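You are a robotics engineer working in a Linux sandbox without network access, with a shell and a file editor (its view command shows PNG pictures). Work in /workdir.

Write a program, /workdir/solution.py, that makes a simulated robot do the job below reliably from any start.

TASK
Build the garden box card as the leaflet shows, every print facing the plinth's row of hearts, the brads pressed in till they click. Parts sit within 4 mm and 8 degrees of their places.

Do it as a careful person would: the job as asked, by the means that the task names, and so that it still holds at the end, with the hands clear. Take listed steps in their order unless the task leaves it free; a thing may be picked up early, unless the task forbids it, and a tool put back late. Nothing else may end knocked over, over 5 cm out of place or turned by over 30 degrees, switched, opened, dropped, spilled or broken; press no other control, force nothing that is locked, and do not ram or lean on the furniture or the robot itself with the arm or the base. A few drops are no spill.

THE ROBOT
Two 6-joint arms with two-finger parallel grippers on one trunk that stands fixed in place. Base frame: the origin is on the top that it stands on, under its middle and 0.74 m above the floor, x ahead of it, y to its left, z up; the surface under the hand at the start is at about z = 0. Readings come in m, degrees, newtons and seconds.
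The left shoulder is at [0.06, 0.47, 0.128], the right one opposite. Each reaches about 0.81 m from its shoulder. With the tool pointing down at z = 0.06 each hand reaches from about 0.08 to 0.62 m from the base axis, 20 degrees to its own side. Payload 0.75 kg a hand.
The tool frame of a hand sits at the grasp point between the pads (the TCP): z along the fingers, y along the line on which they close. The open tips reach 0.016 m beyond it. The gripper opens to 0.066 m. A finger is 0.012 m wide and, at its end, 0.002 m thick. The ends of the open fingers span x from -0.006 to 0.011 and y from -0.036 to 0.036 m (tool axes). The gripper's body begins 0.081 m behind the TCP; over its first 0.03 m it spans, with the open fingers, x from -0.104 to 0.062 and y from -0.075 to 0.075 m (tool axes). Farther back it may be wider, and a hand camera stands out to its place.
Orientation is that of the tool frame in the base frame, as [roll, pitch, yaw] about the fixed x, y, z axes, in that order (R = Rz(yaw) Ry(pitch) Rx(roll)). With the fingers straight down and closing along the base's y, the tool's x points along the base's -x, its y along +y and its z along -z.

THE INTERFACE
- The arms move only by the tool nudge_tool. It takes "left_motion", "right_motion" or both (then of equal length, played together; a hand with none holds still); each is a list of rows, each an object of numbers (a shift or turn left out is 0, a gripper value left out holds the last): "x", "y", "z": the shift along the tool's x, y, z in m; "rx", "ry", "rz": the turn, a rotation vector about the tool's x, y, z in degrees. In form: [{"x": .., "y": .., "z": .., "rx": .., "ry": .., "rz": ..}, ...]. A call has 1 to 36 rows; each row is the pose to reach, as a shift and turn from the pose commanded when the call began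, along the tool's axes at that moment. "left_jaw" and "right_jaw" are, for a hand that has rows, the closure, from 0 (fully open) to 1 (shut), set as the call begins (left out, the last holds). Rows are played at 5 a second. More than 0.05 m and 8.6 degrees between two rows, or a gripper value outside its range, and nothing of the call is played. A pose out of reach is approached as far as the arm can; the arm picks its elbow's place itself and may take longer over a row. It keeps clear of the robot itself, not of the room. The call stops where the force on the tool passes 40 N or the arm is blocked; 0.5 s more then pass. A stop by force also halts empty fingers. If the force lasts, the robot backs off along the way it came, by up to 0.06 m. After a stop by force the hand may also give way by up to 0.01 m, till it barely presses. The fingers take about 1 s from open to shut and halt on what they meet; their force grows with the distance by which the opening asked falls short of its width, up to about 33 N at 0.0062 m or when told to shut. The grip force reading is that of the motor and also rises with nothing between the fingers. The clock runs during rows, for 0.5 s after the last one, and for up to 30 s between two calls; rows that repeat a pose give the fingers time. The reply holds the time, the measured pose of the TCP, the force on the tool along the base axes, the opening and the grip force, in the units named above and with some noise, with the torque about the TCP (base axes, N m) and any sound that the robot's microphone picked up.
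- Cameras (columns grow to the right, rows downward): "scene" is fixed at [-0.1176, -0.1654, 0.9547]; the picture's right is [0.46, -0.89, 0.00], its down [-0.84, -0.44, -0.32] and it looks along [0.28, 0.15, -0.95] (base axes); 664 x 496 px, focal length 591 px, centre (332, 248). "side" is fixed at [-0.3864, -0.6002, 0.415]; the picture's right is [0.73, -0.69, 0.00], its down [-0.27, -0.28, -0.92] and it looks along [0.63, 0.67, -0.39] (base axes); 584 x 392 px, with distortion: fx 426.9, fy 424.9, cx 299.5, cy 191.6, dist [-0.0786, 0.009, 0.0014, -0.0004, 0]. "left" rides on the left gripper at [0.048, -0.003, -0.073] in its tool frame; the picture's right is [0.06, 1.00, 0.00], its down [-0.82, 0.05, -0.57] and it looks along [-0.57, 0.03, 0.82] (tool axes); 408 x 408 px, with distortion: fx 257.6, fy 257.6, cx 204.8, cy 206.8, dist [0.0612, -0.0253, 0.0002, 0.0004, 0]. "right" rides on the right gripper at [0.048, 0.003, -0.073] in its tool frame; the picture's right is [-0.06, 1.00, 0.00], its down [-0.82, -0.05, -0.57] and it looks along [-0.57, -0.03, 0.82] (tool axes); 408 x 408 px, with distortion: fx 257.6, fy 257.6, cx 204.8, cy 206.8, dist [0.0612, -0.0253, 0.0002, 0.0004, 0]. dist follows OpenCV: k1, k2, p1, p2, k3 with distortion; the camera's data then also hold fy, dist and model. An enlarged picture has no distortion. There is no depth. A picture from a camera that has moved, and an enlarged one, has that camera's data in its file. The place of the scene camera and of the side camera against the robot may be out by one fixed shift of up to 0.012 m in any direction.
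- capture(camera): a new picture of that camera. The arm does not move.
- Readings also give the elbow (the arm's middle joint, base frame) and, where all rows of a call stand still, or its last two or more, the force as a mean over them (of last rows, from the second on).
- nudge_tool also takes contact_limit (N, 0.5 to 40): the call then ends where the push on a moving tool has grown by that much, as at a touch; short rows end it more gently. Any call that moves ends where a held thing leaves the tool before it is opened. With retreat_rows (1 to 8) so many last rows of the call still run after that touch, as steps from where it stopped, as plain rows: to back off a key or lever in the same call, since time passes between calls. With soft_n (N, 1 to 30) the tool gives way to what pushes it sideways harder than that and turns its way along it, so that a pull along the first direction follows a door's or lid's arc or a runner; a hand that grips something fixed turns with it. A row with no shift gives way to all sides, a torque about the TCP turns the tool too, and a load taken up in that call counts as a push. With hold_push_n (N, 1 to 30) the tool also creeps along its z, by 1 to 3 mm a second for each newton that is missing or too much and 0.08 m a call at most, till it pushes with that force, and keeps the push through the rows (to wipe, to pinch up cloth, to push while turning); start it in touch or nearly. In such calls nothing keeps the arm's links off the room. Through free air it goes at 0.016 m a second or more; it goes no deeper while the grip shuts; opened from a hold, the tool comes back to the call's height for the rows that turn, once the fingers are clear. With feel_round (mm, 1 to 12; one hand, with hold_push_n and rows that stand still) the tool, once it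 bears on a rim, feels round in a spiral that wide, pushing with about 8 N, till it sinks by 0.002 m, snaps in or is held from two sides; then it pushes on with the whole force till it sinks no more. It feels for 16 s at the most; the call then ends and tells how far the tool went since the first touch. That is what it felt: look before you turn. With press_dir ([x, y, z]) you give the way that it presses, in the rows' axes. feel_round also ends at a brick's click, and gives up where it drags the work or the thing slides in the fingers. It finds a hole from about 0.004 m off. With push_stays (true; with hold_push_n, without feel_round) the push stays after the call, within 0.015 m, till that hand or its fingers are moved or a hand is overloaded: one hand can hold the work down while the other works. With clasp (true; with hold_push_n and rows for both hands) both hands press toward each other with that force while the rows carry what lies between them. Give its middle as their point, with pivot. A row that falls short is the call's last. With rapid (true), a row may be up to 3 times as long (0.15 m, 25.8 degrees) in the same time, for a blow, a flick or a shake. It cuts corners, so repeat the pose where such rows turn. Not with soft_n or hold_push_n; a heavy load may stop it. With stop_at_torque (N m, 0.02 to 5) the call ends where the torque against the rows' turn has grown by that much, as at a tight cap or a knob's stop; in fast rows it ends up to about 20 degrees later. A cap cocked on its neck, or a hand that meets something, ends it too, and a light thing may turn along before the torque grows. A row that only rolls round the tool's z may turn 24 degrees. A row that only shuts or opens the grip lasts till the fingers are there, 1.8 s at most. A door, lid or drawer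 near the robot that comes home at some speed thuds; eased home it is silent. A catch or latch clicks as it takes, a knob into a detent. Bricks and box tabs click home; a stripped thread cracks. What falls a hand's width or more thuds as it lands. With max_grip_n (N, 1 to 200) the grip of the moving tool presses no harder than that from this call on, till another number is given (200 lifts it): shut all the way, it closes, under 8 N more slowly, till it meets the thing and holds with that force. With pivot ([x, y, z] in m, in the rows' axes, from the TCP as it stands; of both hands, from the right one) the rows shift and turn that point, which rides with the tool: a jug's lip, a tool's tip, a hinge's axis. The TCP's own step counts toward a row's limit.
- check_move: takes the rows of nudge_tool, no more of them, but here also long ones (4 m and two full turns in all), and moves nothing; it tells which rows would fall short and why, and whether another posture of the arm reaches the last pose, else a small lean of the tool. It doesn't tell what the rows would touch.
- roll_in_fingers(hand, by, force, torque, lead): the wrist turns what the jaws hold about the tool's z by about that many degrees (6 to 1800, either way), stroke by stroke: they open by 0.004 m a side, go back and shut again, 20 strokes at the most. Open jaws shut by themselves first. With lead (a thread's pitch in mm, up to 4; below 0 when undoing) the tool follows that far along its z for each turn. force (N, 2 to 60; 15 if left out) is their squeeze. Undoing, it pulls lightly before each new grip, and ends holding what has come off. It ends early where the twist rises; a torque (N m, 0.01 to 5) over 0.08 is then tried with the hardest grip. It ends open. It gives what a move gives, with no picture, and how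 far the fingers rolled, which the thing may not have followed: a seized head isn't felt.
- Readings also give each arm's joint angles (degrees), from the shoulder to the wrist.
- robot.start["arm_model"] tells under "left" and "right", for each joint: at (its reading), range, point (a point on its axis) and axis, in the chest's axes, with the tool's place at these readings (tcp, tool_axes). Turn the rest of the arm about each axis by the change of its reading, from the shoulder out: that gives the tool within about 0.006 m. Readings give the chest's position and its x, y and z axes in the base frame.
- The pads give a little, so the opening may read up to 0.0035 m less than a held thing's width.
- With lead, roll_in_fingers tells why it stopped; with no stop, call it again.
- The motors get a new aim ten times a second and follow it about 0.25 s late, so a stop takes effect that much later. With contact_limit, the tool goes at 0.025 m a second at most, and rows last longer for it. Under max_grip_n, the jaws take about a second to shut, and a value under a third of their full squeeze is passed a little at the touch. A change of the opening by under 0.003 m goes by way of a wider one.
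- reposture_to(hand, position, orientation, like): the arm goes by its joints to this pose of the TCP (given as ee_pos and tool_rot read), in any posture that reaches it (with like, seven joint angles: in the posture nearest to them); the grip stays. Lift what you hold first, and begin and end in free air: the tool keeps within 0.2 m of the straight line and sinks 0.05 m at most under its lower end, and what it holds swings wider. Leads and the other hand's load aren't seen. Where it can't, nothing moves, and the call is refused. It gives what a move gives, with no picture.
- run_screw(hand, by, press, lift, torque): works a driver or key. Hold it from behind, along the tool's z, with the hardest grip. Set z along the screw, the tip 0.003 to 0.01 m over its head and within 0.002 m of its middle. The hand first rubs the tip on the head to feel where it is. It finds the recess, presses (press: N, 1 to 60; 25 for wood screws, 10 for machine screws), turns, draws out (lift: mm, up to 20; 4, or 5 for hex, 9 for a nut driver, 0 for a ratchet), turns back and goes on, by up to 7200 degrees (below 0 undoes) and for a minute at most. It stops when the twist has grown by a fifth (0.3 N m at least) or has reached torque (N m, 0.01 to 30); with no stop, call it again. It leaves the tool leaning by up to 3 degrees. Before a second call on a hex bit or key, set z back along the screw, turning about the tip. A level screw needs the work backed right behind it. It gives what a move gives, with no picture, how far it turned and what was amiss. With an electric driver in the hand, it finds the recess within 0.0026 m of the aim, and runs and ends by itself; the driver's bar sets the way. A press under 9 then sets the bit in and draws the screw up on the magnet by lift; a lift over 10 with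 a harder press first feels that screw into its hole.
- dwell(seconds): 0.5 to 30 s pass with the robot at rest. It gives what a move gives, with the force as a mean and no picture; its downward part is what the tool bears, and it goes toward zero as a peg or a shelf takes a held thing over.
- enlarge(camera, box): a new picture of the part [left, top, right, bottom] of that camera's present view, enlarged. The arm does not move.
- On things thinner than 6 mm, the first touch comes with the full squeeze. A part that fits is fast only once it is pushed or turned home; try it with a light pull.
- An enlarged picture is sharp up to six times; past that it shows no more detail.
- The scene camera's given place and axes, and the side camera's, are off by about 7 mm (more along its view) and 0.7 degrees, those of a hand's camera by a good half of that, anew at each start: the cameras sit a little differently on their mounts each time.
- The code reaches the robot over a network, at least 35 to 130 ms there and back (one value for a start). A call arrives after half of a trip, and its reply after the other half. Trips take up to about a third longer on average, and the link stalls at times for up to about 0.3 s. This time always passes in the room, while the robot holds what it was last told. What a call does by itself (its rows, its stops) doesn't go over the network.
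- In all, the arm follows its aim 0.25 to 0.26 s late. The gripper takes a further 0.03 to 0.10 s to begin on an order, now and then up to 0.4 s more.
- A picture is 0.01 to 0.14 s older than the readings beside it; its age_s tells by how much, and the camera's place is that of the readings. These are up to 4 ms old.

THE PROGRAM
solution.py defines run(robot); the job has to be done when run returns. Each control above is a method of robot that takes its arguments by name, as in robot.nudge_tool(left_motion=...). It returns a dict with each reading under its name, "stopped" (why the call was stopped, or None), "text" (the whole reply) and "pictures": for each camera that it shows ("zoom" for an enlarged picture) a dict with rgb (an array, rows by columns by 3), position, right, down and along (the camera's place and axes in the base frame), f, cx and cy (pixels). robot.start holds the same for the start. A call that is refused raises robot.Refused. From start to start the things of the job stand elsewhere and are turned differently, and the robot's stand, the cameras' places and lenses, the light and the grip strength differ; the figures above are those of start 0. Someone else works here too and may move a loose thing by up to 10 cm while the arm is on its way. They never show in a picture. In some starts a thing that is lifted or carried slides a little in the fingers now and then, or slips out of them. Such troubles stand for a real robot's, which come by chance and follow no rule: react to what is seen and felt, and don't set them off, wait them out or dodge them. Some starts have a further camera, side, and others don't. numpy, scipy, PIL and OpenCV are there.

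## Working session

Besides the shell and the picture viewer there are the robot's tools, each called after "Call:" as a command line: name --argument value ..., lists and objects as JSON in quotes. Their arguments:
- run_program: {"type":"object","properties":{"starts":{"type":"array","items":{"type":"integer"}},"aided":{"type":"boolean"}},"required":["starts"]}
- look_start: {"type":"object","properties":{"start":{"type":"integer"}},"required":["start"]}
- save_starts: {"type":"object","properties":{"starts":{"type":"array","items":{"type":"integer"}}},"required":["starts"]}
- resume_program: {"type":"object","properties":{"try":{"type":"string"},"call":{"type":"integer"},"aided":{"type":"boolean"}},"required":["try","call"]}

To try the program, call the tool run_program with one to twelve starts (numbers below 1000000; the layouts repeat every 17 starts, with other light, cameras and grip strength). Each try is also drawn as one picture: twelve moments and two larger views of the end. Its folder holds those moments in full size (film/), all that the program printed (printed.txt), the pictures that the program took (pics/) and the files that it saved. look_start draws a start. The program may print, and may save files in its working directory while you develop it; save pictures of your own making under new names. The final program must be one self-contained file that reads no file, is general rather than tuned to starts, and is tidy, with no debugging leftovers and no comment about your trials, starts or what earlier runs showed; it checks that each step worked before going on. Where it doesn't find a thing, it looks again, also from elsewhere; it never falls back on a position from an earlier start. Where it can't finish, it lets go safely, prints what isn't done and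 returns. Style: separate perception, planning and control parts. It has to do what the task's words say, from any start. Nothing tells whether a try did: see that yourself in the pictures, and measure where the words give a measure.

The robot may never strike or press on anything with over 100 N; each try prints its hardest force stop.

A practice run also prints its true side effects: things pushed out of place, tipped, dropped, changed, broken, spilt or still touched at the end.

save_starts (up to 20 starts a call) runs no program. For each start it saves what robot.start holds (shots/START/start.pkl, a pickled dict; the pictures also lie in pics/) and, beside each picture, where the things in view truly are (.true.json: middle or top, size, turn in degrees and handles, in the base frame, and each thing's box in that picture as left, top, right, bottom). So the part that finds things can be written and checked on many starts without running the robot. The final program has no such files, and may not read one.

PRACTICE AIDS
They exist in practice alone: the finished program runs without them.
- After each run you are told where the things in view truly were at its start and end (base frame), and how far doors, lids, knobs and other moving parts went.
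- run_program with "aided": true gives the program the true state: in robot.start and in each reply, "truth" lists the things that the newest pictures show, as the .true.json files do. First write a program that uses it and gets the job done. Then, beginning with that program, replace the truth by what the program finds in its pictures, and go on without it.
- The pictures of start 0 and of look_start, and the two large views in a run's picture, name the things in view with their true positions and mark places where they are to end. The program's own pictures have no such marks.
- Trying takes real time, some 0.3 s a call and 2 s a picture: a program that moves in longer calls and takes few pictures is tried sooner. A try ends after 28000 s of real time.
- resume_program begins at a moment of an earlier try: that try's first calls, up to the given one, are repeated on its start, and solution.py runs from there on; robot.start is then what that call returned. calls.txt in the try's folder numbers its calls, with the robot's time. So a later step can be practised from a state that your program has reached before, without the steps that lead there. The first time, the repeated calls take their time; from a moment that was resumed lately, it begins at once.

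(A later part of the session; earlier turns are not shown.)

```bash
cd /workdir && cat src/a_geometry.py src/b_models.py
```

```text
"""Builds the garden box card with two arms.

One hand carries a part while the other one watches it with its camera. Every picture is matched
against edge models of the things, which keeps one joint estimate of their poses and of the arms'
errors. The file has five parts: geometry, models, perception, planning and control, and the job.
Lengths are in metres and angles in radians, unless a name or a comment says otherwise.
"""
import itertools

import cv2
import numpy as np
from scipy.ndimage import gaussian_filter1d
from scipy.sparse.csgraph import dijkstra
from scipy.spatial.transform import Rotation

# ======================================================================================
# Geometry
# ======================================================================================

MM = 1e-3
DEG = np.pi / 180
UP = np.array([0.0, 0.0, 1.0])
inv = np.linalg.inv
norm = np.linalg.norm


class Trouble(Exception):
    """A step cannot be done."""


class Unreachable(Trouble):
    """No allowed posture of the arm gives a pose."""


def unit(vectors):
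    return vectors / np.maximum(norm(vectors, axis=-1, keepdims=True), 1e-12)


def rotation(vector):
    return cv2.Rodrigues(np.asarray(vector, float))[0]


def rotation_vector(matrix):
    return Rotation.from_matrix(matrix).as_rotvec()


def rigid(turn=np.eye(3), place=(0, 0, 0)):
    pose = np.eye(4)
    pose[:3, :3], pose[:3, 3] = turn, place
    return pose


def shift(x=0.0, y=0.0, z=0.0):
    return rigid(place=(x, y, z))


def turn(x=0.0, y=0.0, z=0.0):
    return rigid(rotation((x, y, z)))


def flat(x, y, z, yaw):
    return rigid(rotation((0, 0, yaw)), (x, y, z))


def twist_pose(twist):
    return rigid(rotation(twist[3:]), twist[:3])


def pose_twist(pose):
    return np.r_[pose[:3, 3], rotation_vector(pose[:3, :3])]


def apply(pose, points):
    return np.asarray(points, float) @ pose[:3, :3].T + pose[:3, 3]


def raised(pose, height):
    return shift(z=height) @ pose


def at_height(pose, height):
    return raised(pose, height - pose[2, 3])


def heading(pose):
    return np.arctan2(pose[1, 0], pose[0, 0])


def wrap(angle):
    return (angle + np.pi) % (2 * np.pi) - np.pi


def angle_about(axis, a, b):
    return np.arctan2(axis @ np.cross(a, b), a @ b - (a @ axis) * (b @ axis))


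def between(a, b, part):
    """The pose that lies the given part of the way from a to b."""
    swing = rotation(rotation_vector(a[:3, :3].T @ b[:3, :3]) * part)
    return rigid(a[:3, :3] @ swing, a[:3, 3] + (b[:3, 3] - a[:3, 3]) * part)


# ======================================================================================
# Models of the things (sizes in millimetres)
# ======================================================================================

BOARD_TOP = 18 * MM      # height of the plinth and of both racks
TAB_DEPTH = 14 * MM
MAX_GAP = 66 * MM        # of the fingers
TIP = 17.4 * MM          # how far the shut fingertips reach beyond the grasp point


def rectangle(x, y, width, height):
    return np.array([(-1, -1), (1, -1), (1, 1), (-1, 1)]) * (width / 2, height / 2) + (x, y)


def oval(x, y, a, b=None, start=0, end=360):
    angles = np.linspace(start, end, max(9, int(a * abs(end - start) / 120))) * DEG
    return np.c_[x + a * np.cos(angles), y + (b or a) * np.sin(angles)]


def mirrored(right_half):
    half = np.array(right_half, float)
    return np.r_[half, half[::-1] * (-1, 1)]


def along_outline(outline, spacing):
    """Evenly spread points on a closed counter-clockwise outline, with their outward normals."""
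    corners = np.r_[outline, outline[:1]]
    sides = np.diff(corners, axis=0)
    lengths = norm(sides, axis=1)
    ends = np.r_[0, np.cumsum(lengths)]
    count = max(4, int(round(ends[-1] / spacing)))
    spots = (np.arange(count) + 0.5) * ends[-1] / count
    side = np.searchsorted(ends, spots) - 1
    tangents = unit(sides[side])
    return corners[side] + tangents * (spots - ends[side])[:, None], tangents[:, ::-1] * (1, -1)


class Shape:
    """The edges that a thing shows, and the flat outline in its x-y plane that hides other things.

    An edge point has the directions along and across the edge, the normals of the two faces that
    meet there, and a kind: the picture gets darker across a DARK edge, and a SMOOTH one shows only
    where it is the thing's contour.
    """

    PLAIN, DARK, SMOOTH = range(3)

    def __init__(self, outline=None, below=0.0, above=0.0):
        self.outline = None if outline is None else np.array(outline, float) * MM
        self.heights = np.array([-below, above]) * MM
        self.rows = np.zeros((0, 16))

    def add(self, points, along, across, face, side, kind=PLAIN):
        points = np.multiply(points, MM)
        columns = [np.broadcast_to(v, points.shape) for v in (points, along, across, face, side)]
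        self.rows = np.r_[self.rows, np.c_[np.hstack(columns), np.full(len(points), kind)]]
        return self

    def add_rim(self, outline, z, facing=1, spacing=3.0, hole=False, face_slope=0.0, side_slope=0.0):
        points, normals = along_outline(outline, spacing)
        across = np.c_[normals, np.zeros(len(points))] * (-1 if hole else 1)
        return self.add(np.c_[points, np.full(len(points), z)], np.cross(UP, across), across,
                        UP * facing + face_slope * across, across + side_slope * UP * facing, self.DARK * hole)

    def add_line(self, start, end, normal, spacing=3.0, kind=PLAIN):
        """A straight edge that is seen from the side of `normal`; across is to its left from there."""
        step = np.subtract(end, start)
        count = max(2, int(norm(step) / spacing))
        points = start + step * (np.arange(count)[:, None] + 0.5) / count
        return self.add(points, unit(step), unit(np.cross(normal, step)), normal, normal, kind)

    def top(self, x):
        points = along_outline(self.outline, 0.5 * MM)[0]
        return points[abs(points[:, 0] - x) < 1 * MM, 1].max()

    def bounds(self):
        return np.r_[self.outline.min(0), self.heights[0]], np.r_[self.outline.max(0), self.heights[1]]

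    def corners(self):
        return np.array(list(itertools.product(*np.transpose(self.bounds()))))


class Card(Shape):
    """A card, 2 mm thick. Its origin is the middle of the line above its tab; z leaves the print."""

    def __init__(self, tab, body, plain_tab=True):
        half = tab / 2
        foot = [(-half, 0), (-half, -11), (2 - half, -14), (half - 2, -14), (half, -11), (half, 0)]
        outline = np.r_[foot, body]
        super().__init__(outline, 1, 1)
        self.tab = tab
        spacing = 2.0 if tab < 20 else 3.5
        for facing in (1, -1):
            self.add_rim(outline, facing, facing, spacing)
        if plain_tab:
            self.add_line((-half, 0, 1), (half, 0, 1), UP, spacing)


def stalk(stem, head):
    """A cut-out: flared foot, stem and head. The head's right half is given from the stem up."""
    return Card(12, mirrored(np.r_[[(10, 0), (stem, 5.3)], head]))


def round_head(stem, height, radius):
    return stalk(stem, oval(0, height, radius, start=-np.degrees(np.arccos(stem / radius)), end=88))


def wall_card():
    card = Card(92, mirrored([(58, 0), (58, 40), (28, 108), (14, 108), (14, 112.5), (11, 116)]))
    for row, column, facing in itertools.product(range(0, 16, 3), range(-3, 4), (1, -1)):
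        x, y = column * 12, 8 + row * 6
        if (row + column) % 2 == 0 and abs(x) < 54 - max(0, y - 40) * 0.44:
            card.add_rim(oval(x, y, 1.7, start=-22.5, end=337.5), facing, facing, 2.7, side_slope=99)
    return card


CARDS = {
    "sky": Card(100, mirrored([(66, 0), (66, 104)]), plain_tab=False),
    "tree": round_head(5, 66, 21),
    "cloud": stalk(3.5, np.r_[[(3.5, 66.3)], oval(10, 74.5, 8, start=-90, end=80), oval(0, 78, 11, start=28, end=88)]),
    "sun": round_head(3.5, 80, 17),
    "hill": Card(88, np.r_[[(66, 0)], oval(31, 0, 46, 50, 40.5, 139.5), oval(-30, 0, 44, 40, 54, 145), [(-66, 0)]]),
    "pink flower": round_head(3.5, 42.5, 13.5),
    "orange flower": round_head(3.5, 48.5, 13.5),
    "butterfly": stalk(3.5, np.r_[oval(5.5, 50.5, 5.5, start=-110, end=30), oval(7.5, 59.5, 7.5, start=-50, end=165)]),
    "red flower": round_head(3.5, 38.5, 13.5),
    "meadow": Card(76, mirrored(np.r_[[(66, 0)], oval(44, -16, 42, start=58.5, end=119),
                                      oval(0, -7, 36, start=49.5, end=88)])),
    "banner": Card(64, mirrored([(52, 0), (56, 9), (52, 18)]), plain_tab=False),
    "right wall": wall_card(),
    "left wall": wall_card(),
}


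def seat(x, y, yaw=0, height=0):
    """The pose of an upright card on a board."""
    return flat(x * MM, y * MM, height * MM, yaw * DEG) @ turn(x=90 * DEG)


# The leaflet's steps in their order. The hearts are on the plinth's -y side.
PLINTH_SEATS = {
    "sky": seat(0, 55),
    "tree": seat(-44, 33), "cloud": seat(0, 33), "sun": seat(44, 33),
    "hill": seat(0, 11),
    "pink flower": seat(-51, -11), "orange flower": seat(-17, -11),
    "butterfly": seat(17, -11), "red flower": seat(51, -11),
    "meadow": seat(0, -33),
    "banner": seat(0, -55),
    "left wall": seat(-74, 0, -90), "right wall": seat(74, 0, 90),
}
RACK_SEATS = {
    "left": {"banner": seat(0, -105, 0, 2), "meadow": seat(0, -63, 0, 2), "hill": seat(0, -21, 0, 2),
             "sky": seat(0, 21, 0, 2), "left wall": seat(0, 63, 0, 2), "right wall": seat(0, 105, 0, 2)},
    "right": {"red flower": seat(-78, 50, 0, 2), "butterfly": seat(-26, 50, 0, 2),
              "pink flower": seat(26, 50, 0, 2), "orange flower": seat(78, 50, 0, 2),
              "sun": seat(-70, 104, 0, 2), "tree": seat(0, 104, 0, 2), "cloud": seat(70, 104, 0, 2)},
}
ROOF_ON_RACK = shift(0, -36 * MM, 13 * MM)
ROOF_ON_WALLS = shift(z=111 * MM)
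WALLS = ("left wall", "right wall")
ROOF_SLOTS = np.array([(-74, 0, 0), (74, 0, 0)]) * MM
BRAD_HOLES = (-45 * MM, 0.0, 45 * MM)


def slot_outline(name, pose, margin):
    """The outline of a card's slot on its board, the given margin wider than the tab all round."""
    box = rectangle(0, 0, CARDS[name].tab + 2 * margin, 2 + 2 * margin)
    return box @ rotation((0, 0, heading(pose)))[:2, :2].T + pose[:2, 3] / MM


def board(width, depth, thickness=18, spacing=5):
    outline = rectangle(0, 0, width, depth)
    return Shape(outline, thickness).add_rim(outline, 0, spacing=spacing)


def plinth_shape(taken=()):
    shape = board(164, 136)
    for name, pose in PLINTH_SEATS.items():
        if name not in taken:
            shape.add_rim(slot_outline(name, pose, 1.3), 0, hole=True, side_slope=0.7)
            shape.add_rim(slot_outline(name, pose, 0.3), -1.5, hole=True, face_slope=1.5, spacing=4)
    return shape


def rack_shape(side, taken):
    shape = board(160, 256) if side == "left" else board(216, 264)
    for name, pose in RACK_SEATS[side].items():
        if name not in taken:
            shape.add_rim(slot_outline(name, pose, 0.5), 0, hole=True)
    if side == "right":
        for x in (-60, 0, 60):
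            shape.add_rim(rectangle(x, -105, 5, 5), 0, hole=True, spacing=2.5)
    return shape


def roof_shape():
    shape = board(168, 52, 3, 4)
    for x in (-74, 74):
        shape.add_rim(rectangle(x, 0, 4, 29.4), 0, hole=True, spacing=2.5)
    for x in BRAD_HOLES:
        shape.add_rim(rectangle(x / MM, 0, 4.4, 4.4), 0, hole=True, spacing=2.2)
    return shape


# Radius and height of a brad's rings, from the pin's tip to the top of the head.
BRAD_RINGS = np.array([(0, -8), (0.8, -8), (1.7, -4.5), (1.7, 0), (9, 0), (9, 7.5), (5.8, 10), (0, 10)])
PIN = 8 * MM


def brad_shape(count=36):
    """A brad; its origin is the middle of the head's underside, and the pin points along -z."""
    shape = Shape(oval(0, 0, 9), 8, 10)
    angles = np.arange(count) * 2 * np.pi / count
    outward, before, after = (np.c_[np.cos(angles + a), np.sin(angles + a), 0 * angles]
                              for a in np.array([0, -1, 1]) * np.pi / count)
    bands = np.diff(BRAD_RINGS, axis=0)
    for k, ((radius, z), (widening, rise)) in enumerate(zip(BRAD_RINGS, bands)):
        if radius > 2:
            below = bands[k - 1, 1] * outward - bands[k - 1, 0] * UP
            shape.add(radius * outward + z * UP, np.cross(UP, outward), outward, unit(below),
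                      unit(rise * outward - widening * UP), Shape.SMOOTH)
        for part in np.linspace(0, 1, int(rise / 0.8) + 1, endpoint=False)[1:4 if z < 0 else None]:
            shape.add((radius + part * widening) * outward + (z + part * rise) * UP, unit(widening * outward + rise * UP),
                      outward, unit(rise * before - widening * UP), unit(rise * after - widening * UP), Shape.SMOOTH)
    return shape


def brad_at_rest(x, y, level, tilt, azimuth):
    """A brad on a level top, its head tipped by `tilt` toward `azimuth` and centred over x, y."""
    axes = turn(z=azimuth) @ turn(y=tilt)
    depth = (BRAD_RINGS[:, 0] * abs(np.sin(tilt)) - BRAD_RINGS[:, 1] * np.cos(tilt)).max() * MM
    return shift(*(np.array([x, y]) - 4.5 * MM * axes[:2, 2]), level + depth) @ axes


# A brad rests balanced on its pin, leaning on pin and rim, on the side of its head, or pin up.
UPRIGHT, LEANING, LYING, UPTURNED = np.radians([0, 44, 90, 180])


def leaflet_shape():
    return board(420, 298, 4, 5)


def finger_section(gap, back):
    """A finger `back` mm behind its tip: its two limits in the tool's x, and its inner and outer y."""
    half, widening = gap / MM / 2, np.minimum(back, 62)
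    flare = 0.0022 * widening ** 2
    return (8.1 + 0.18 * widening + flare, -1.8 - 0.28 * widening - flare,
            half + 0.073 * back, half + np.minimum(1.2 + 0.425 * back + 0.002 * back ** 2, 27))


def finger_corners(gap, sign, back):
    near, far, inner, outer = finger_section(gap, back)
    return np.array([(x, sign * y, TIP / MM - back)
                     for x, y in ((near, outer), (near, inner), (far, inner), (far, outer))])


def fingertips_shape(gap):
    """The outlines of the open fingertips as the hand's own camera sees them."""
    shape = Shape()
    for sign in (1, -1):
        half, z = gap / MM / 2, TIP / MM
        corners = [(12.65, sign * (half + 10.5), z - 22), (8.1, sign * (half + 1.16), z), None,
                   (8.1, sign * half, z), (-1.83, sign * half, z), (-8.63, sign * (half + 1.6), z - 22)]
        for a, b in zip(corners, corners[1:]):
            if a and b:
                shape.add_line(*((a, b) if sign > 0 else (b, a)), unit(np.array([0.5, 0, -1])), 1.5, Shape.DARK)
    return shape


def block(xs, ys, zs):
    return np.array(list(itertools.product(xs, ys, zs)), float)


def hand_hulls(gap):
    """Convex pieces of a hand in its tool frame: two fingers, rail, camera, bracket and wrist."""
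    fingers = [np.vstack([finger_corners(gap, sign, back) for back in (0, 50, 62, 86)]) for sign in (1, -1)]
    bracket = np.array([(x, y, z) for x, z in ((-30, -108), (-30, -130), (-75, -133), (-110, -112), (-100, -84))
                        for y in (-24, 24)], float)
    pieces = fingers + [block((-30, 24), (-77, 77), (-67, -92)), block((22, 64), (-10, 10), (-68, -90)), bracket,
                        block((-36, 24), (-32, 32), (-92, -200))]
    return [piece * MM for piece in pieces]
```

```bash
cd /workdir && cat src/c_perception.py src/d_world.py
```

```text
# ======================================================================================
# Perception
# ======================================================================================


def spread(mm, degrees):
    """Standard deviations of a pose along and about its own axes."""
    return np.r_[np.broadcast_to(mm, 3) * MM, np.broadcast_to(degrees, 3) * DEG]


def in_plane(normal, mm, degrees):
    """The spread of a thing that can slide in a plane and turn in it; the normal is in its own axes."""
    return spread(mm * (1 - np.square(normal)), degrees * abs(normal))


class Belief:
    """The joint covariance of everything that is estimated; each frame owns six of its rows."""

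    def __init__(self):
        self.frames = []
        self.covariance = np.zeros((0, 0))

    def enrol(self, frame, sigma):
        start = len(self.covariance)
        frame.rows = slice(start, start + 6)
        self.frames.append(frame)
        self.covariance = np.pad(self.covariance, (0, 6))
        self.loosen(frame, sigma)

    def loosen(self, frame, sigma):
        self.covariance[frame.rows, frame.rows] += np.diag(np.square(sigma))

    def forget(self, frame, sigma, keep=0.0):
        self.covariance[frame.rows] *= keep
        self.covariance[:, frame.rows] *= keep
        self.loosen(frame, sigma * np.sqrt(1 - keep ** 2))

    def root(self):
        values, vectors = np.linalg.eigh(self.covariance)
        return (vectors * np.sqrt(np.maximum(values, 0)))[:, values > 1e-13]

    def snapshot(self):
        return self.covariance.copy(), [frame.value.copy() for frame in self.frames]

    def restore(self, snapshot):
        self.covariance = snapshot[0].copy()
        for frame, value in zip(self.frames, snapshot[1]):
            frame.value = value.copy()

    def correct(self, change):
        for frame in self.frames:
            frame.correct(change[frame.rows])


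class Frame:
    """A rigid thing whose pose in its parent (or in the base frame) is estimated."""

    def __init__(self, belief, name, parent, pose, sigma, shape=None):
        self.belief, self.name, self.parent, self.value, self.shape = belief, name, parent, pose, shape
        belief.enrol(self, sigma)

    def attach(self, parent, pose, sigma):
        self.parent, self.value = parent, pose
        self.belief.forget(self, sigma)

    def correct(self, change):
        if change.any():
            self.value = self.value @ twist_pose(change)

    def pose(self):
        return self.parent.pose() @ self.value if self.parent else self.value

    def sensitivity(self):
        """How the frame moves in the base frame (a twist about its origin) with each estimate."""
        result = self.parent.sensitivity() if self.parent else np.zeros((6, len(self.belief.covariance)))
        pose = self.pose()
        axes = pose[:3, :3]
        result[:, self.rows] = np.block([[axes, np.cross(pose[:3, 3], axes.T).T], [np.zeros((3, 3)), axes]])
        return result


class Joints:
    """The end of an arm's chain; what is estimated is the error of each joint reading."""

    def __init__(self, belief, kinematics):
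        self.belief, self.kinematics = belief, kinematics
        self.value = np.zeros(6)
        self.reading = None
        belief.enrol(self, np.array([1.8, 1.2, 1.2, 3.0, 2.0, 3.0]) * DEG)

    def correct(self, change):
        self.value = self.value + change

    def pose(self):
        return self.kinematics.forward(self.reading + self.value)[0]

    def sensitivity(self):
        _, axes, points = self.kinematics.forward(self.reading + self.value)
        result = np.zeros((6, len(self.belief.covariance)))
        result[:, self.rows] = np.c_[np.cross(points, axes), axes].T
        return result


class Picture:
    """An undistorted picture with the frame of the camera that took it."""

    LEVELS = (1.5, 3, 6)     # how many pixels an edge may be off in the maps of each level

    def __init__(self, data, camera):
        self.rgb, self.camera = data["rgb"], camera
        self.focal, self.centre = data["f"], np.array([data["cx"], data["cy"]]) - 0.5
        self.size = np.array(self.rgb.shape[1::-1])
        self.log = np.log(cv2.GaussianBlur(self.rgb.astype(np.float32), (0, 0), 0.8) + 14)
        self.maps = None

    def project(self, points, pose=None):
        local = apply(inv(self.camera.pose() if pose is None else pose), points)
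        return local[..., :2] / np.maximum(local[..., 2:], 1e-3) * self.focal + self.centre

    def rays(self, pixels):
        directions = np.c_[(np.atleast_2d(pixels) - self.centre) / self.focal, np.ones(len(np.atleast_2d(pixels)))]
        return unit(directions @ self.camera.pose()[:3, :3].T)

    def on_level(self, pixels, height):
        eye, rays = self.camera.pose()[:3, 3], self.rays(pixels)
        return eye + rays * ((height - eye[2]) / np.minimum(rays[:, 2], -1e-3))[:, None]

    def edge_maps(self):
        """Per level, at half size: 16 maps of edges by the direction in which they darken, 8 of any."""
        if self.maps is None:
            gx, gy = (cv2.Sobel(self.log, -1, i, 1 - i, scale=1 / 8) for i in (1, 0))
            maps = [None] * 24
            for k in range(8):
                c, s = np.cos(k * np.pi / 8), np.sin(k * np.pi / 8)
                across = c * gx + s * gy
                strength = np.maximum(norm(across, axis=2) - 1.5 * norm(c * gy - s * gx, axis=2) - 0.006, 0)
                strength = (strength / (strength + 0.04)).astype(np.float32)
                darkens = across.sum(2) < 0
                maps[k], maps[k + 8], maps[k + 16] = strength * darkens, strength * ~darkens, strength
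            maps = [cv2.GaussianBlur(m, (0, 0), 0.8) for m in maps]
            self.maps = []
            for reach in self.LEVELS:
                disc = cv2.getStructuringElement(cv2.MORPH_ELLIPSE, (2 * int(reach) + 1,) * 2)
                level = np.array([cv2.GaussianBlur(cv2.dilate(m, disc), (0, 0), reach / 2)[::2, ::2] for m in maps])
                level[:, [0, -1]] = level[:, :, [0, -1]] = 0.1
                self.maps.append(level)
        return self.maps

    def edges_across(self, pixels, normals, dark, reach):
        """Offsets and strengths of the colour steps on a short line across each expected edge."""
        offsets = np.arange(-reach, reach + 0.1, 0.5)
        line = pixels[:, None] + offsets[:, None] * normals[:, None]
        sideways = (normals[:, ::-1] * (1, -1))[:, None]
        profile = sum(cv2.remap(self.log, (line + k * sideways).astype(np.float32), None, cv2.INTER_LINEAR,
                                borderMode=cv2.BORDER_REPLICATE) for k in (-1.5, -0.5, 0.5, 1.5)) / 4
        slope = gaussian_filter1d(profile, 1.0, axis=1, order=1, mode="nearest") * 2
        strength = norm(slope, axis=2) * ~(dark[:, None] & (slope.sum(2) > 0))
        before, here, after = strength[:, :-2], strength[:, 1:-1], strength[:, 2:]
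        peak = (here > before) & (here >= after) & (here > 0.018)
        places = offsets[1:-1] + 0.25 * (after - before) / np.maximum(2 * here - before - after, 1e-6) * peak
        return places, peak * here / (here + 0.04)


class Edges:
    """The edge points of some things that a picture should show, and how they move in it."""

    def __init__(self, picture, things, screens, hulls, border=3):
        camera, camera_motion = picture.camera.pose(), picture.camera.sensitivity()
        eye = camera[:3, 3]
        parts = []
        for index, thing in enumerate(things):
            pose, rows = thing.pose(), thing.shape.rows
            points = apply(pose, rows[:, :3])
            tangents, across, face, side = (rows[:, k:k + 3] @ pose[:3, :3].T for k in (3, 6, 9, 12))
            sight = unit(eye - points)
            pixels = picture.project(points, camera)
            facing = np.c_[(face * sight).sum(1), (side * sight).sum(1)]
            seen = np.where(rows[:, 15] == Shape.SMOOTH, facing.prod(1) < 0, facing.max(1) > 0.02) \
                & (abs((tangents * sight).sum(1)) < 0.97) & (-sight @ camera[:3, 2] > 0.2) \
                & ((pixels > border) & (pixels < picture.size - 1 - border)).all(1)
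            for screen, screen_pose in screens:
                seen[seen] = ~self.behind(screen, screen_pose, eye, points[seen], screen is thing)
            for mask, distance in hulls:
                column, row = np.clip(pixels, 0, picture.size - 1).astype(int).T
                seen &= ~(mask[row, column] & (norm(eye - points, axis=1) > distance))
            points, pixels = points[seen], pixels[seen]
            normals = unit(picture.project(points + 1e-4 * tangents[seen], camera) - pixels)[:, ::-1] * (1, -1)
            outward = picture.project(points + 1e-4 * across[seen], camera) - pixels
            normals[(normals * outward).sum(1) < 0] *= -1
            depth = (points - eye) @ camera[:3, 2]
            slopes = (picture.focal * camera[:3, :2].T - (pixels - picture.centre)[..., None] * camera[:3, 2]) \
                / depth[:, None, None]
            motion = np.concatenate([slopes, np.cross(points[:, None], slopes)], 2) \
                @ (thing.sensitivity() - camera_motion)
            parts.append((pixels, normals, rows[seen, 15] == Shape.DARK, motion, np.full(len(points), index)))
        self.pixels, self.normals, self.dark, self.motion, self.owner = (np.concatenate(p) for p in zip(*parts))

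    @staticmethod
    def behind(screen, pose, eye, points, own):
        """Which points the flat outline of `screen` hides from the eye."""
        into = inv(pose)
        eye, points = apply(into, eye), apply(into, points)
        crossing = eye[2] * points[:, 2] < 0
        spots = eye[:2] + (points[:, :2] - eye[:2]) * (eye[2] / (eye[2] - points[:, 2] + 1e-12))[:, None]
        outline = screen.shape.outline
        near = crossing & ((spots > outline.min(0) - 2 * MM) & (spots < outline.max(0) + 2 * MM)).all(1)
        near &= abs(points[:, 2]) > 2 * MM if own else abs(points[:, 2]) > 0.3 * MM
        contour = (outline / MM).astype(np.float32)
        near[near] = [cv2.pointPolygonTest(contour, (x, y), True) > -1.5 for x, y in spots[near] / MM]
        return near


class Matcher:
    """Updates the belief by laying the edge models of things on a picture."""

    def __init__(self, belief):
        self.belief = belief
        self.random = np.random.default_rng(0)

    def surroundings(self, picture, hands):
        screens = [(f, f.pose()) for f in self.belief.frames
                   if getattr(f, "shape", None) and f.shape.outline is not None]
        camera = picture.camera.pose()
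        hulls = []
        for hand in hands:
            for corners in hand.hulls()[:2 if picture.camera is hand.camera else None]:
                corners = corners[(corners - camera[:3, 3]) @ camera[:3, 2] > 0.01]
                if len(corners) > 2:
                    mask = np.zeros(picture.size[::-1], np.uint8)
                    hull = cv2.convexHull(picture.project(corners, camera).astype(np.int32))
                    cv2.polylines(cv2.fillConvexPoly(mask, hull, 1), [hull], True, 1, 8)
                    hulls.append((mask > 0, norm(corners - camera[:3, 3], axis=1).min()))
        return screens, hulls

    def scan(self, picture, edges, root, effort=1.0):
        """Tries many likely states and returns the one that puts most edges on edges, with its score."""
        pick = self.random.permutation(len(edges.pixels))[:220]
        motion = edges.motion[pick] @ root
        _, sizes, modes = np.linalg.svd(motion.reshape(-1, root.shape[1]), full_matrices=False)
        sizes = sizes[:7] / np.sqrt(len(pick))
        modes = modes[:max(1, (sizes > 0.7).sum())]
        sizes = sizes[:len(modes)]
        motion = (motion @ modes.T / 2).astype(np.float32)
        pixels = (edges.pixels[pick] / 2 + 0.5).astype(np.float32)
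        bins = np.round(np.arctan2(*edges.normals[pick].T[::-1]) * 8 / np.pi).astype(int) % 16
        bins = np.where(edges.dark[pick], bins, 16 + bins % 8)

        def scores(states, level):
            maps = picture.edge_maps()[level]
            totals = []
            for chunk in np.array_split(states.astype(np.float32), len(states) // 2000 + 1):
                u, v = (np.clip(pixels[:, k] + chunk @ motion[:, k].T, 0, maps.shape[2 - k] - 1).astype(np.int32)
                        for k in (0, 1))
                totals.append(maps[bins, v, u].mean(1))
            return np.concatenate(totals) - 0.006 * np.square(states).sum(1)

        count = int(effort * np.clip(12 * np.prod(np.maximum(sizes / 5, 1)), 600, 24000))
        states = self.random.normal(size=(count, len(modes))) * 1.25
        states[0] = 0
        for level, keep, step in ((2, 60, 5), (2, 40, 3), (1, 25, 2), (1, 12, 1.5), (0, 6, 1), (0, 3, 0.6)):
            best = states[np.argsort(-scores(states, level))[:keep]]
            jitter = self.random.normal(size=(keep, int(effort * 900 / keep), len(modes))) * np.minimum(step / sizes, 0.5)
            states = np.r_[best, (best[:, None] + jitter).reshape(-1, len(modes))]
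        final = scores(states, 0)
        return modes.T @ states[final.argmax()], final.max()

    def match(self, picture, things, hands):
        """Fits the things; returns for each the number of points in view and the share that matched."""
        belief = self.belief
        start, root = belief.snapshot(), belief.root()
        state = np.zeros(root.shape[1])
        screens, hulls = self.surroundings(picture, hands)
        for window in (None, None, 2.5, 1.5, 1.2):
            edges = Edges(picture, things, screens, hulls)
            if len(edges.pixels) < 12:
                belief.restore(start)
                return [(0, 0.0)] * len(things)
            if window is None:
                reach = 0.25 if state.any() else 1.0
                state = state + reach * self.scan(picture, edges, root * reach)[0]
            else:
                places, strengths = picture.edges_across(edges.pixels, edges.normals, edges.dark, 7)
                motion = (edges.normals[..., None] * edges.motion).sum(1) @ root
                base, each = motion @ state, np.arange(len(motion))
                for _ in range(5):
                    errors = places - (motion @ state - base)[:, None]
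                    fitness = strengths * np.exp(-0.5 * np.square(errors / window))
                    choice = fitness.argmax(1)
                    weights = fitness[each, choice] / 1.2 ** 2
                    information = np.eye(len(state)) + motion.T @ (motion * weights[:, None])
                    state = np.linalg.solve(information, motion.T @ (weights * (places[each, choice] + base)))
            belief.restore(start)
            belief.correct(root @ state)
            screens, hulls = self.surroundings(picture, hands)
        belief.covariance = root @ np.linalg.solve(information, root.T)
        hit = ((abs(errors) < 1.3) & (strengths > 0.4)).any(1)
        return [(int(own.sum()), float(hit[own].mean()) if own.any() else 0.0)
                for own in (edges.owner == index for index in range(len(things)))]

    def sweep(self, picture, board, things, hands, yaws):
        """Rates turned copies of a board's pose; returns the best poses, the best one first."""
        start, root = self.belief.snapshot(), self.belief.root()
        rated = []
        for yaw in yaws:
            board.value = board.value @ turn(z=yaw)
            edges = Edges(picture, things, *self.surroundings(picture, hands))
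            if len(edges.pixels) >= 40:
                state, score = self.scan(picture, edges, root, 0.4)
                self.belief.correct(root @ state)
                rated.append((score, board.value))
            self.belief.restore(start)
        return [pose for _, pose in sorted(rated, key=lambda item: -item[0])]


class Hand:
    """What is known of one arm: its joint errors, where its tool and camera are, and its opening."""

    PLAY = spread(0.25, 0.08)      # what the joint errors do not explain; it changes as the arm travels

    def __init__(self, belief, start, side):
        self.side, self.sign = side, 1 if side == "left" else -1
        self.kinematics = Kinematics(start, side)
        self.joints = Joints(belief, self.kinematics)
        self.tool = Frame(belief, side + " hand", self.joints, np.eye(4), self.PLAY)
        self.mount = inv(self.reported_pose(start)) @ camera_pose(start["pictures"][side])
        self.camera = Frame(belief, side, self.tool, self.mount, spread((2.5, 3, 4.5), 0.3))
        self.fingertips = Frame(belief, side + " fingertips", self.tool, np.eye(4), spread(0.2, 0.1))
        self.gap = MAX_GAP
        self.read(start)

    def reported_pose(self, reply):
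        axes = Rotation.from_euler("xyz", reply[self.side + "_tool_rot"], degrees=True).as_matrix()
        return rigid(axes, reply[self.side + "_ee_pos"])

    def read(self, reply):
        self.gap = reply[self.side + "_finger_gap"]
        self.note(self.reported_pose(reply), np.radians(reply[self.side + "_joint angles"])[Kinematics.MOVING])

    def note(self, reported_pose, angles):
        angles = self.kinematics.refine(reported_pose, angles, 0.8)
        if self.joints.reading is not None:
            keep = np.exp(-max(0.0, norm(angles - self.joints.reading) - 1 * DEG) / (25 * DEG))
            self.tool.value = twist_pose(pose_twist(self.tool.value) * keep)
            self.tool.belief.forget(self.tool, self.PLAY, keep)
        self.joints.reading = angles

    @property
    def angles(self):
        return self.joints.reading

    def pose(self, angles=None):
        angles = self.angles if angles is None else angles
        return self.kinematics.forward(angles + self.joints.value)[0] @ self.tool.value

    def hulls(self):
        """Convex pieces of the hand and the arm in the base frame, the two fingers first."""
        pose, _, joints = self.kinematics.forward(self.angles + self.joints.value)
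        cube = block(*[(-0.028, 0.028)] * 3)
        return [apply(pose, piece) for piece in hand_hulls(self.gap)] \
            + [np.r_[joints[a] + cube, joints[b] + cube] for a, b in ((1, 2), (2, 4))]


def camera_pose(data):
    return rigid(Rotation.from_matrix(np.c_[data["right"], data["down"], data["along"]]).as_matrix(), data["position"])


class World:
    """The robot's picture of the table. Poses start from a rough idea of the bench and are then seen."""

    SLID = spread((1, 1, 0), (0, 0, 0.5))                   # a board that may have been touched
    MOVED = spread((35, 35, 0), (0, 0, 4))                  # a board that has to be looked for
    STANDING = spread((0.4, 0.2, 0.2), (1.2, 0.2, 0.3))     # a card in a slot

    def __init__(self, start):
        self.belief = belief = Belief()
        self.matcher = Matcher(belief)
        self.hands = {side: Hand(belief, start, side) for side in ("left", "right")}
        self.fixed_cameras = {name: Frame(belief, name, None, camera_pose(data), spread(7, 0.7))
                              for name, data in start["pictures"].items() if name not in self.hands}
        level = spread((0, 0, 0.3), (0.05, 0.05, 0))
        self.plinth = Frame(belief, "plinth", None, flat(0.2, 0.03, BOARD_TOP, -90 * DEG), self.MOVED + level)
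        self.racks, self.cards = {}, {}
        for side, y in (("left", 0.27), ("right", -0.25)):
            rack = Frame(belief, side + " rack", None, flat(0.145, y, BOARD_TOP, -90 * DEG), self.MOVED * 0.6 + level)
            self.racks[side] = rack
            for name, pose in RACK_SEATS[side].items():
                self.cards[name] = Frame(belief, name, rack, pose, self.STANDING, CARDS[name])
        self.roof = Frame(belief, "roof", self.racks["right"], ROOF_ON_RACK, spread((1, 1, 0.3), (0.2, 0.2, 0.5)),
                          roof_shape())
        self.easel = Frame(belief, "easel", None, flat(0.33, 0.03, 0, -90 * DEG), spread((35, 18, 0), (0, 0, 3.5)),
                           Shape(rectangle(0, 75, 420, 150)))
        self.leaflet = Frame(belief, "leaflet", self.easel, turn(x=60 * DEG) @ shift(y=0.149), spread(2, 0.8),
                             leaflet_shape())
        self.brads = [Frame(belief, "brad %d" % number, None, np.eye(4), spread(0, 0)) for number in (1, 2, 3)]
        self.spots = []          # where loose brads seem to lie
        self.update_slots()

    def load(self, parent):
        """The things that stand on a board or are held by a tool."""
        return [f for f in self.belief.frames if getattr(f, "parent", None) is parent
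                and f.shape is not None and f.shape.outline is not None]

    def with_load(self, frame):
        return [frame] + [thing for part in self.load(frame) for thing in self.with_load(part)]

    def update_slots(self):
        self.plinth.shape = plinth_shape([thing.name for thing in self.load(self.plinth)])
        for side, rack in self.racks.items():
            rack.shape = rack_shape(side, [thing.name for thing in self.load(rack)])

    def attach(self, thing, parent, pose, sigma):
        thing.attach(parent, pose, sigma)
        self.update_slots()

    def holder(self, thing):
        return next((hand for hand in self.hands.values() if thing.parent is hand.tool), None)

    def play(self, thing):
        """How far a thing may have gone since it was last seen: in the fingers, or on what bears it."""
        swing = max(1.0, 0.06 / np.ptp(thing.shape.corners(), axis=0).max())
        if self.holder(thing):
            return in_plane(thing.value[1, :3], 1, 1.5 * swing)
        return in_plane(thing.pose()[2, :3], 1, 0.5 * swing)

    def touched(self, *things):
        for thing in things:
            standing = thing in self.cards.values() and not self.holder(thing)
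            self.belief.loosen(thing, self.STANDING if standing else self.play(thing))

    def pinched(self, thing, hand, grip):
        """Notes that the fingers have centred a thing between them; `grip` is their planned pose on it."""
        closing = grip[:3, 1]
        slip = pose_twist(grip @ inv(hand.pose()) @ thing.pose())
        slip = np.r_[slip[:3] - closing * (slip[:3] @ closing), closing * (slip[3:] @ closing)]
        self.attach(thing, hand.tool, inv(grip) @ twist_pose(slip), spread(0.2, 0.45))
        self.belief.loosen(thing, self.play(thing) * np.repeat((1.5, 0.7), 3))

    def level_at(self, place):
        """The height of the table or of the board at a place."""
        for board in (self.plinth, *self.racks.values()):
            if (abs(apply(inv(board.pose()), place)[:2]) < board.shape.outline.max(0)).all():
                return board.pose()[2, 3]
        return 0.0

    def confirm(self, picture, things, needed=0.6, least=25, hidden=True):
        """Fits the things to the picture and keeps the result if enough of their edges are there.

        Returns the share of matched edge points by name, or None, with the belief left as it was.
        """
        before = self.belief.snapshot()
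        offsets = [hand.joints.value.copy() for hand in self.hands.values()]
        results = self.matcher.match(picture, things, self.hands.values() if hidden else [])
        count = sum(points for points, _ in results)
        if count < least or sum(points * share for points, share in results) < needed * count:
            self.belief.restore(before)
            return None
        for hand, offset in zip(self.hands.values(), offsets):
            self.belief.loosen(hand.joints, np.full(6, 0.05 * norm(hand.joints.value - offset)))
        return {thing.name: share if points >= 15 else None for thing, (points, share) in zip(things, results)}

    def track(self, picture, frame, factors=(0, 3, 12)):
        """Confirms a frame with its load, allowing for a larger move at each further attempt."""
        before = self.belief.snapshot()
        for factor in factors:
            self.belief.loosen(frame, self.play(frame) * factor)
            shares = self.confirm(picture, self.with_load(frame), 0.65 if factor else 0.6)
            if shares:
                return shares
            self.belief.restore(before)
        return None

    def search(self, picture, frame, yaws):
        """Looks for a board in a wide picture, turned by any of the given angles."""
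        things, before = self.with_load(frame), self.belief.snapshot()
        best_share, best = 0.0, before
        for pose in self.matcher.sweep(picture, frame, things, self.hands.values(), yaws)[:4]:
            frame.value = pose
            shares = self.confirm(picture, things, 0.62, 80)
            share = np.mean([s for s in shares.values() if s is not None]) if shares else 0.0
            if share > best_share:
                best_share, best = share, self.belief.snapshot()
            self.belief.restore(before)
            if share > 0.85:
                break
        self.belief.restore(best)
        return best_share > 0

    def note_spots(self, spots):
        self.spots = spots + [old for old in self.spots if all(norm(old - new) > 20 * MM for new in spots)]

    def adopt_brad(self, brad, sighting, scores):
        """Gives a brad the pose that explains its sightings best, if its edges are there."""
        pose = sighting.poses[scores.argmax()]
        brad.shape = brad_shape()
        brad.attach(None, pose, in_plane(pose[2, :3], 2, 6) + spread(0.4, 1))
        if self.confirm(sighting.picture, [brad], 0.65):
            self.spots = [spot for spot in self.spots if norm(spot[:2] - brad.pose()[:2, 3]) > 18 * MM]
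            return True
        brad.shape = None
        return False

    def lose_brad(self, brad):
        """Forgets a brad but for the spot under its last known place."""
        place = brad.pose()[:3, 3]
        self.spots.insert(0, np.r_[place[:2], self.level_at(place) + 11 * MM])
        brad.parent = brad.shape = None
```

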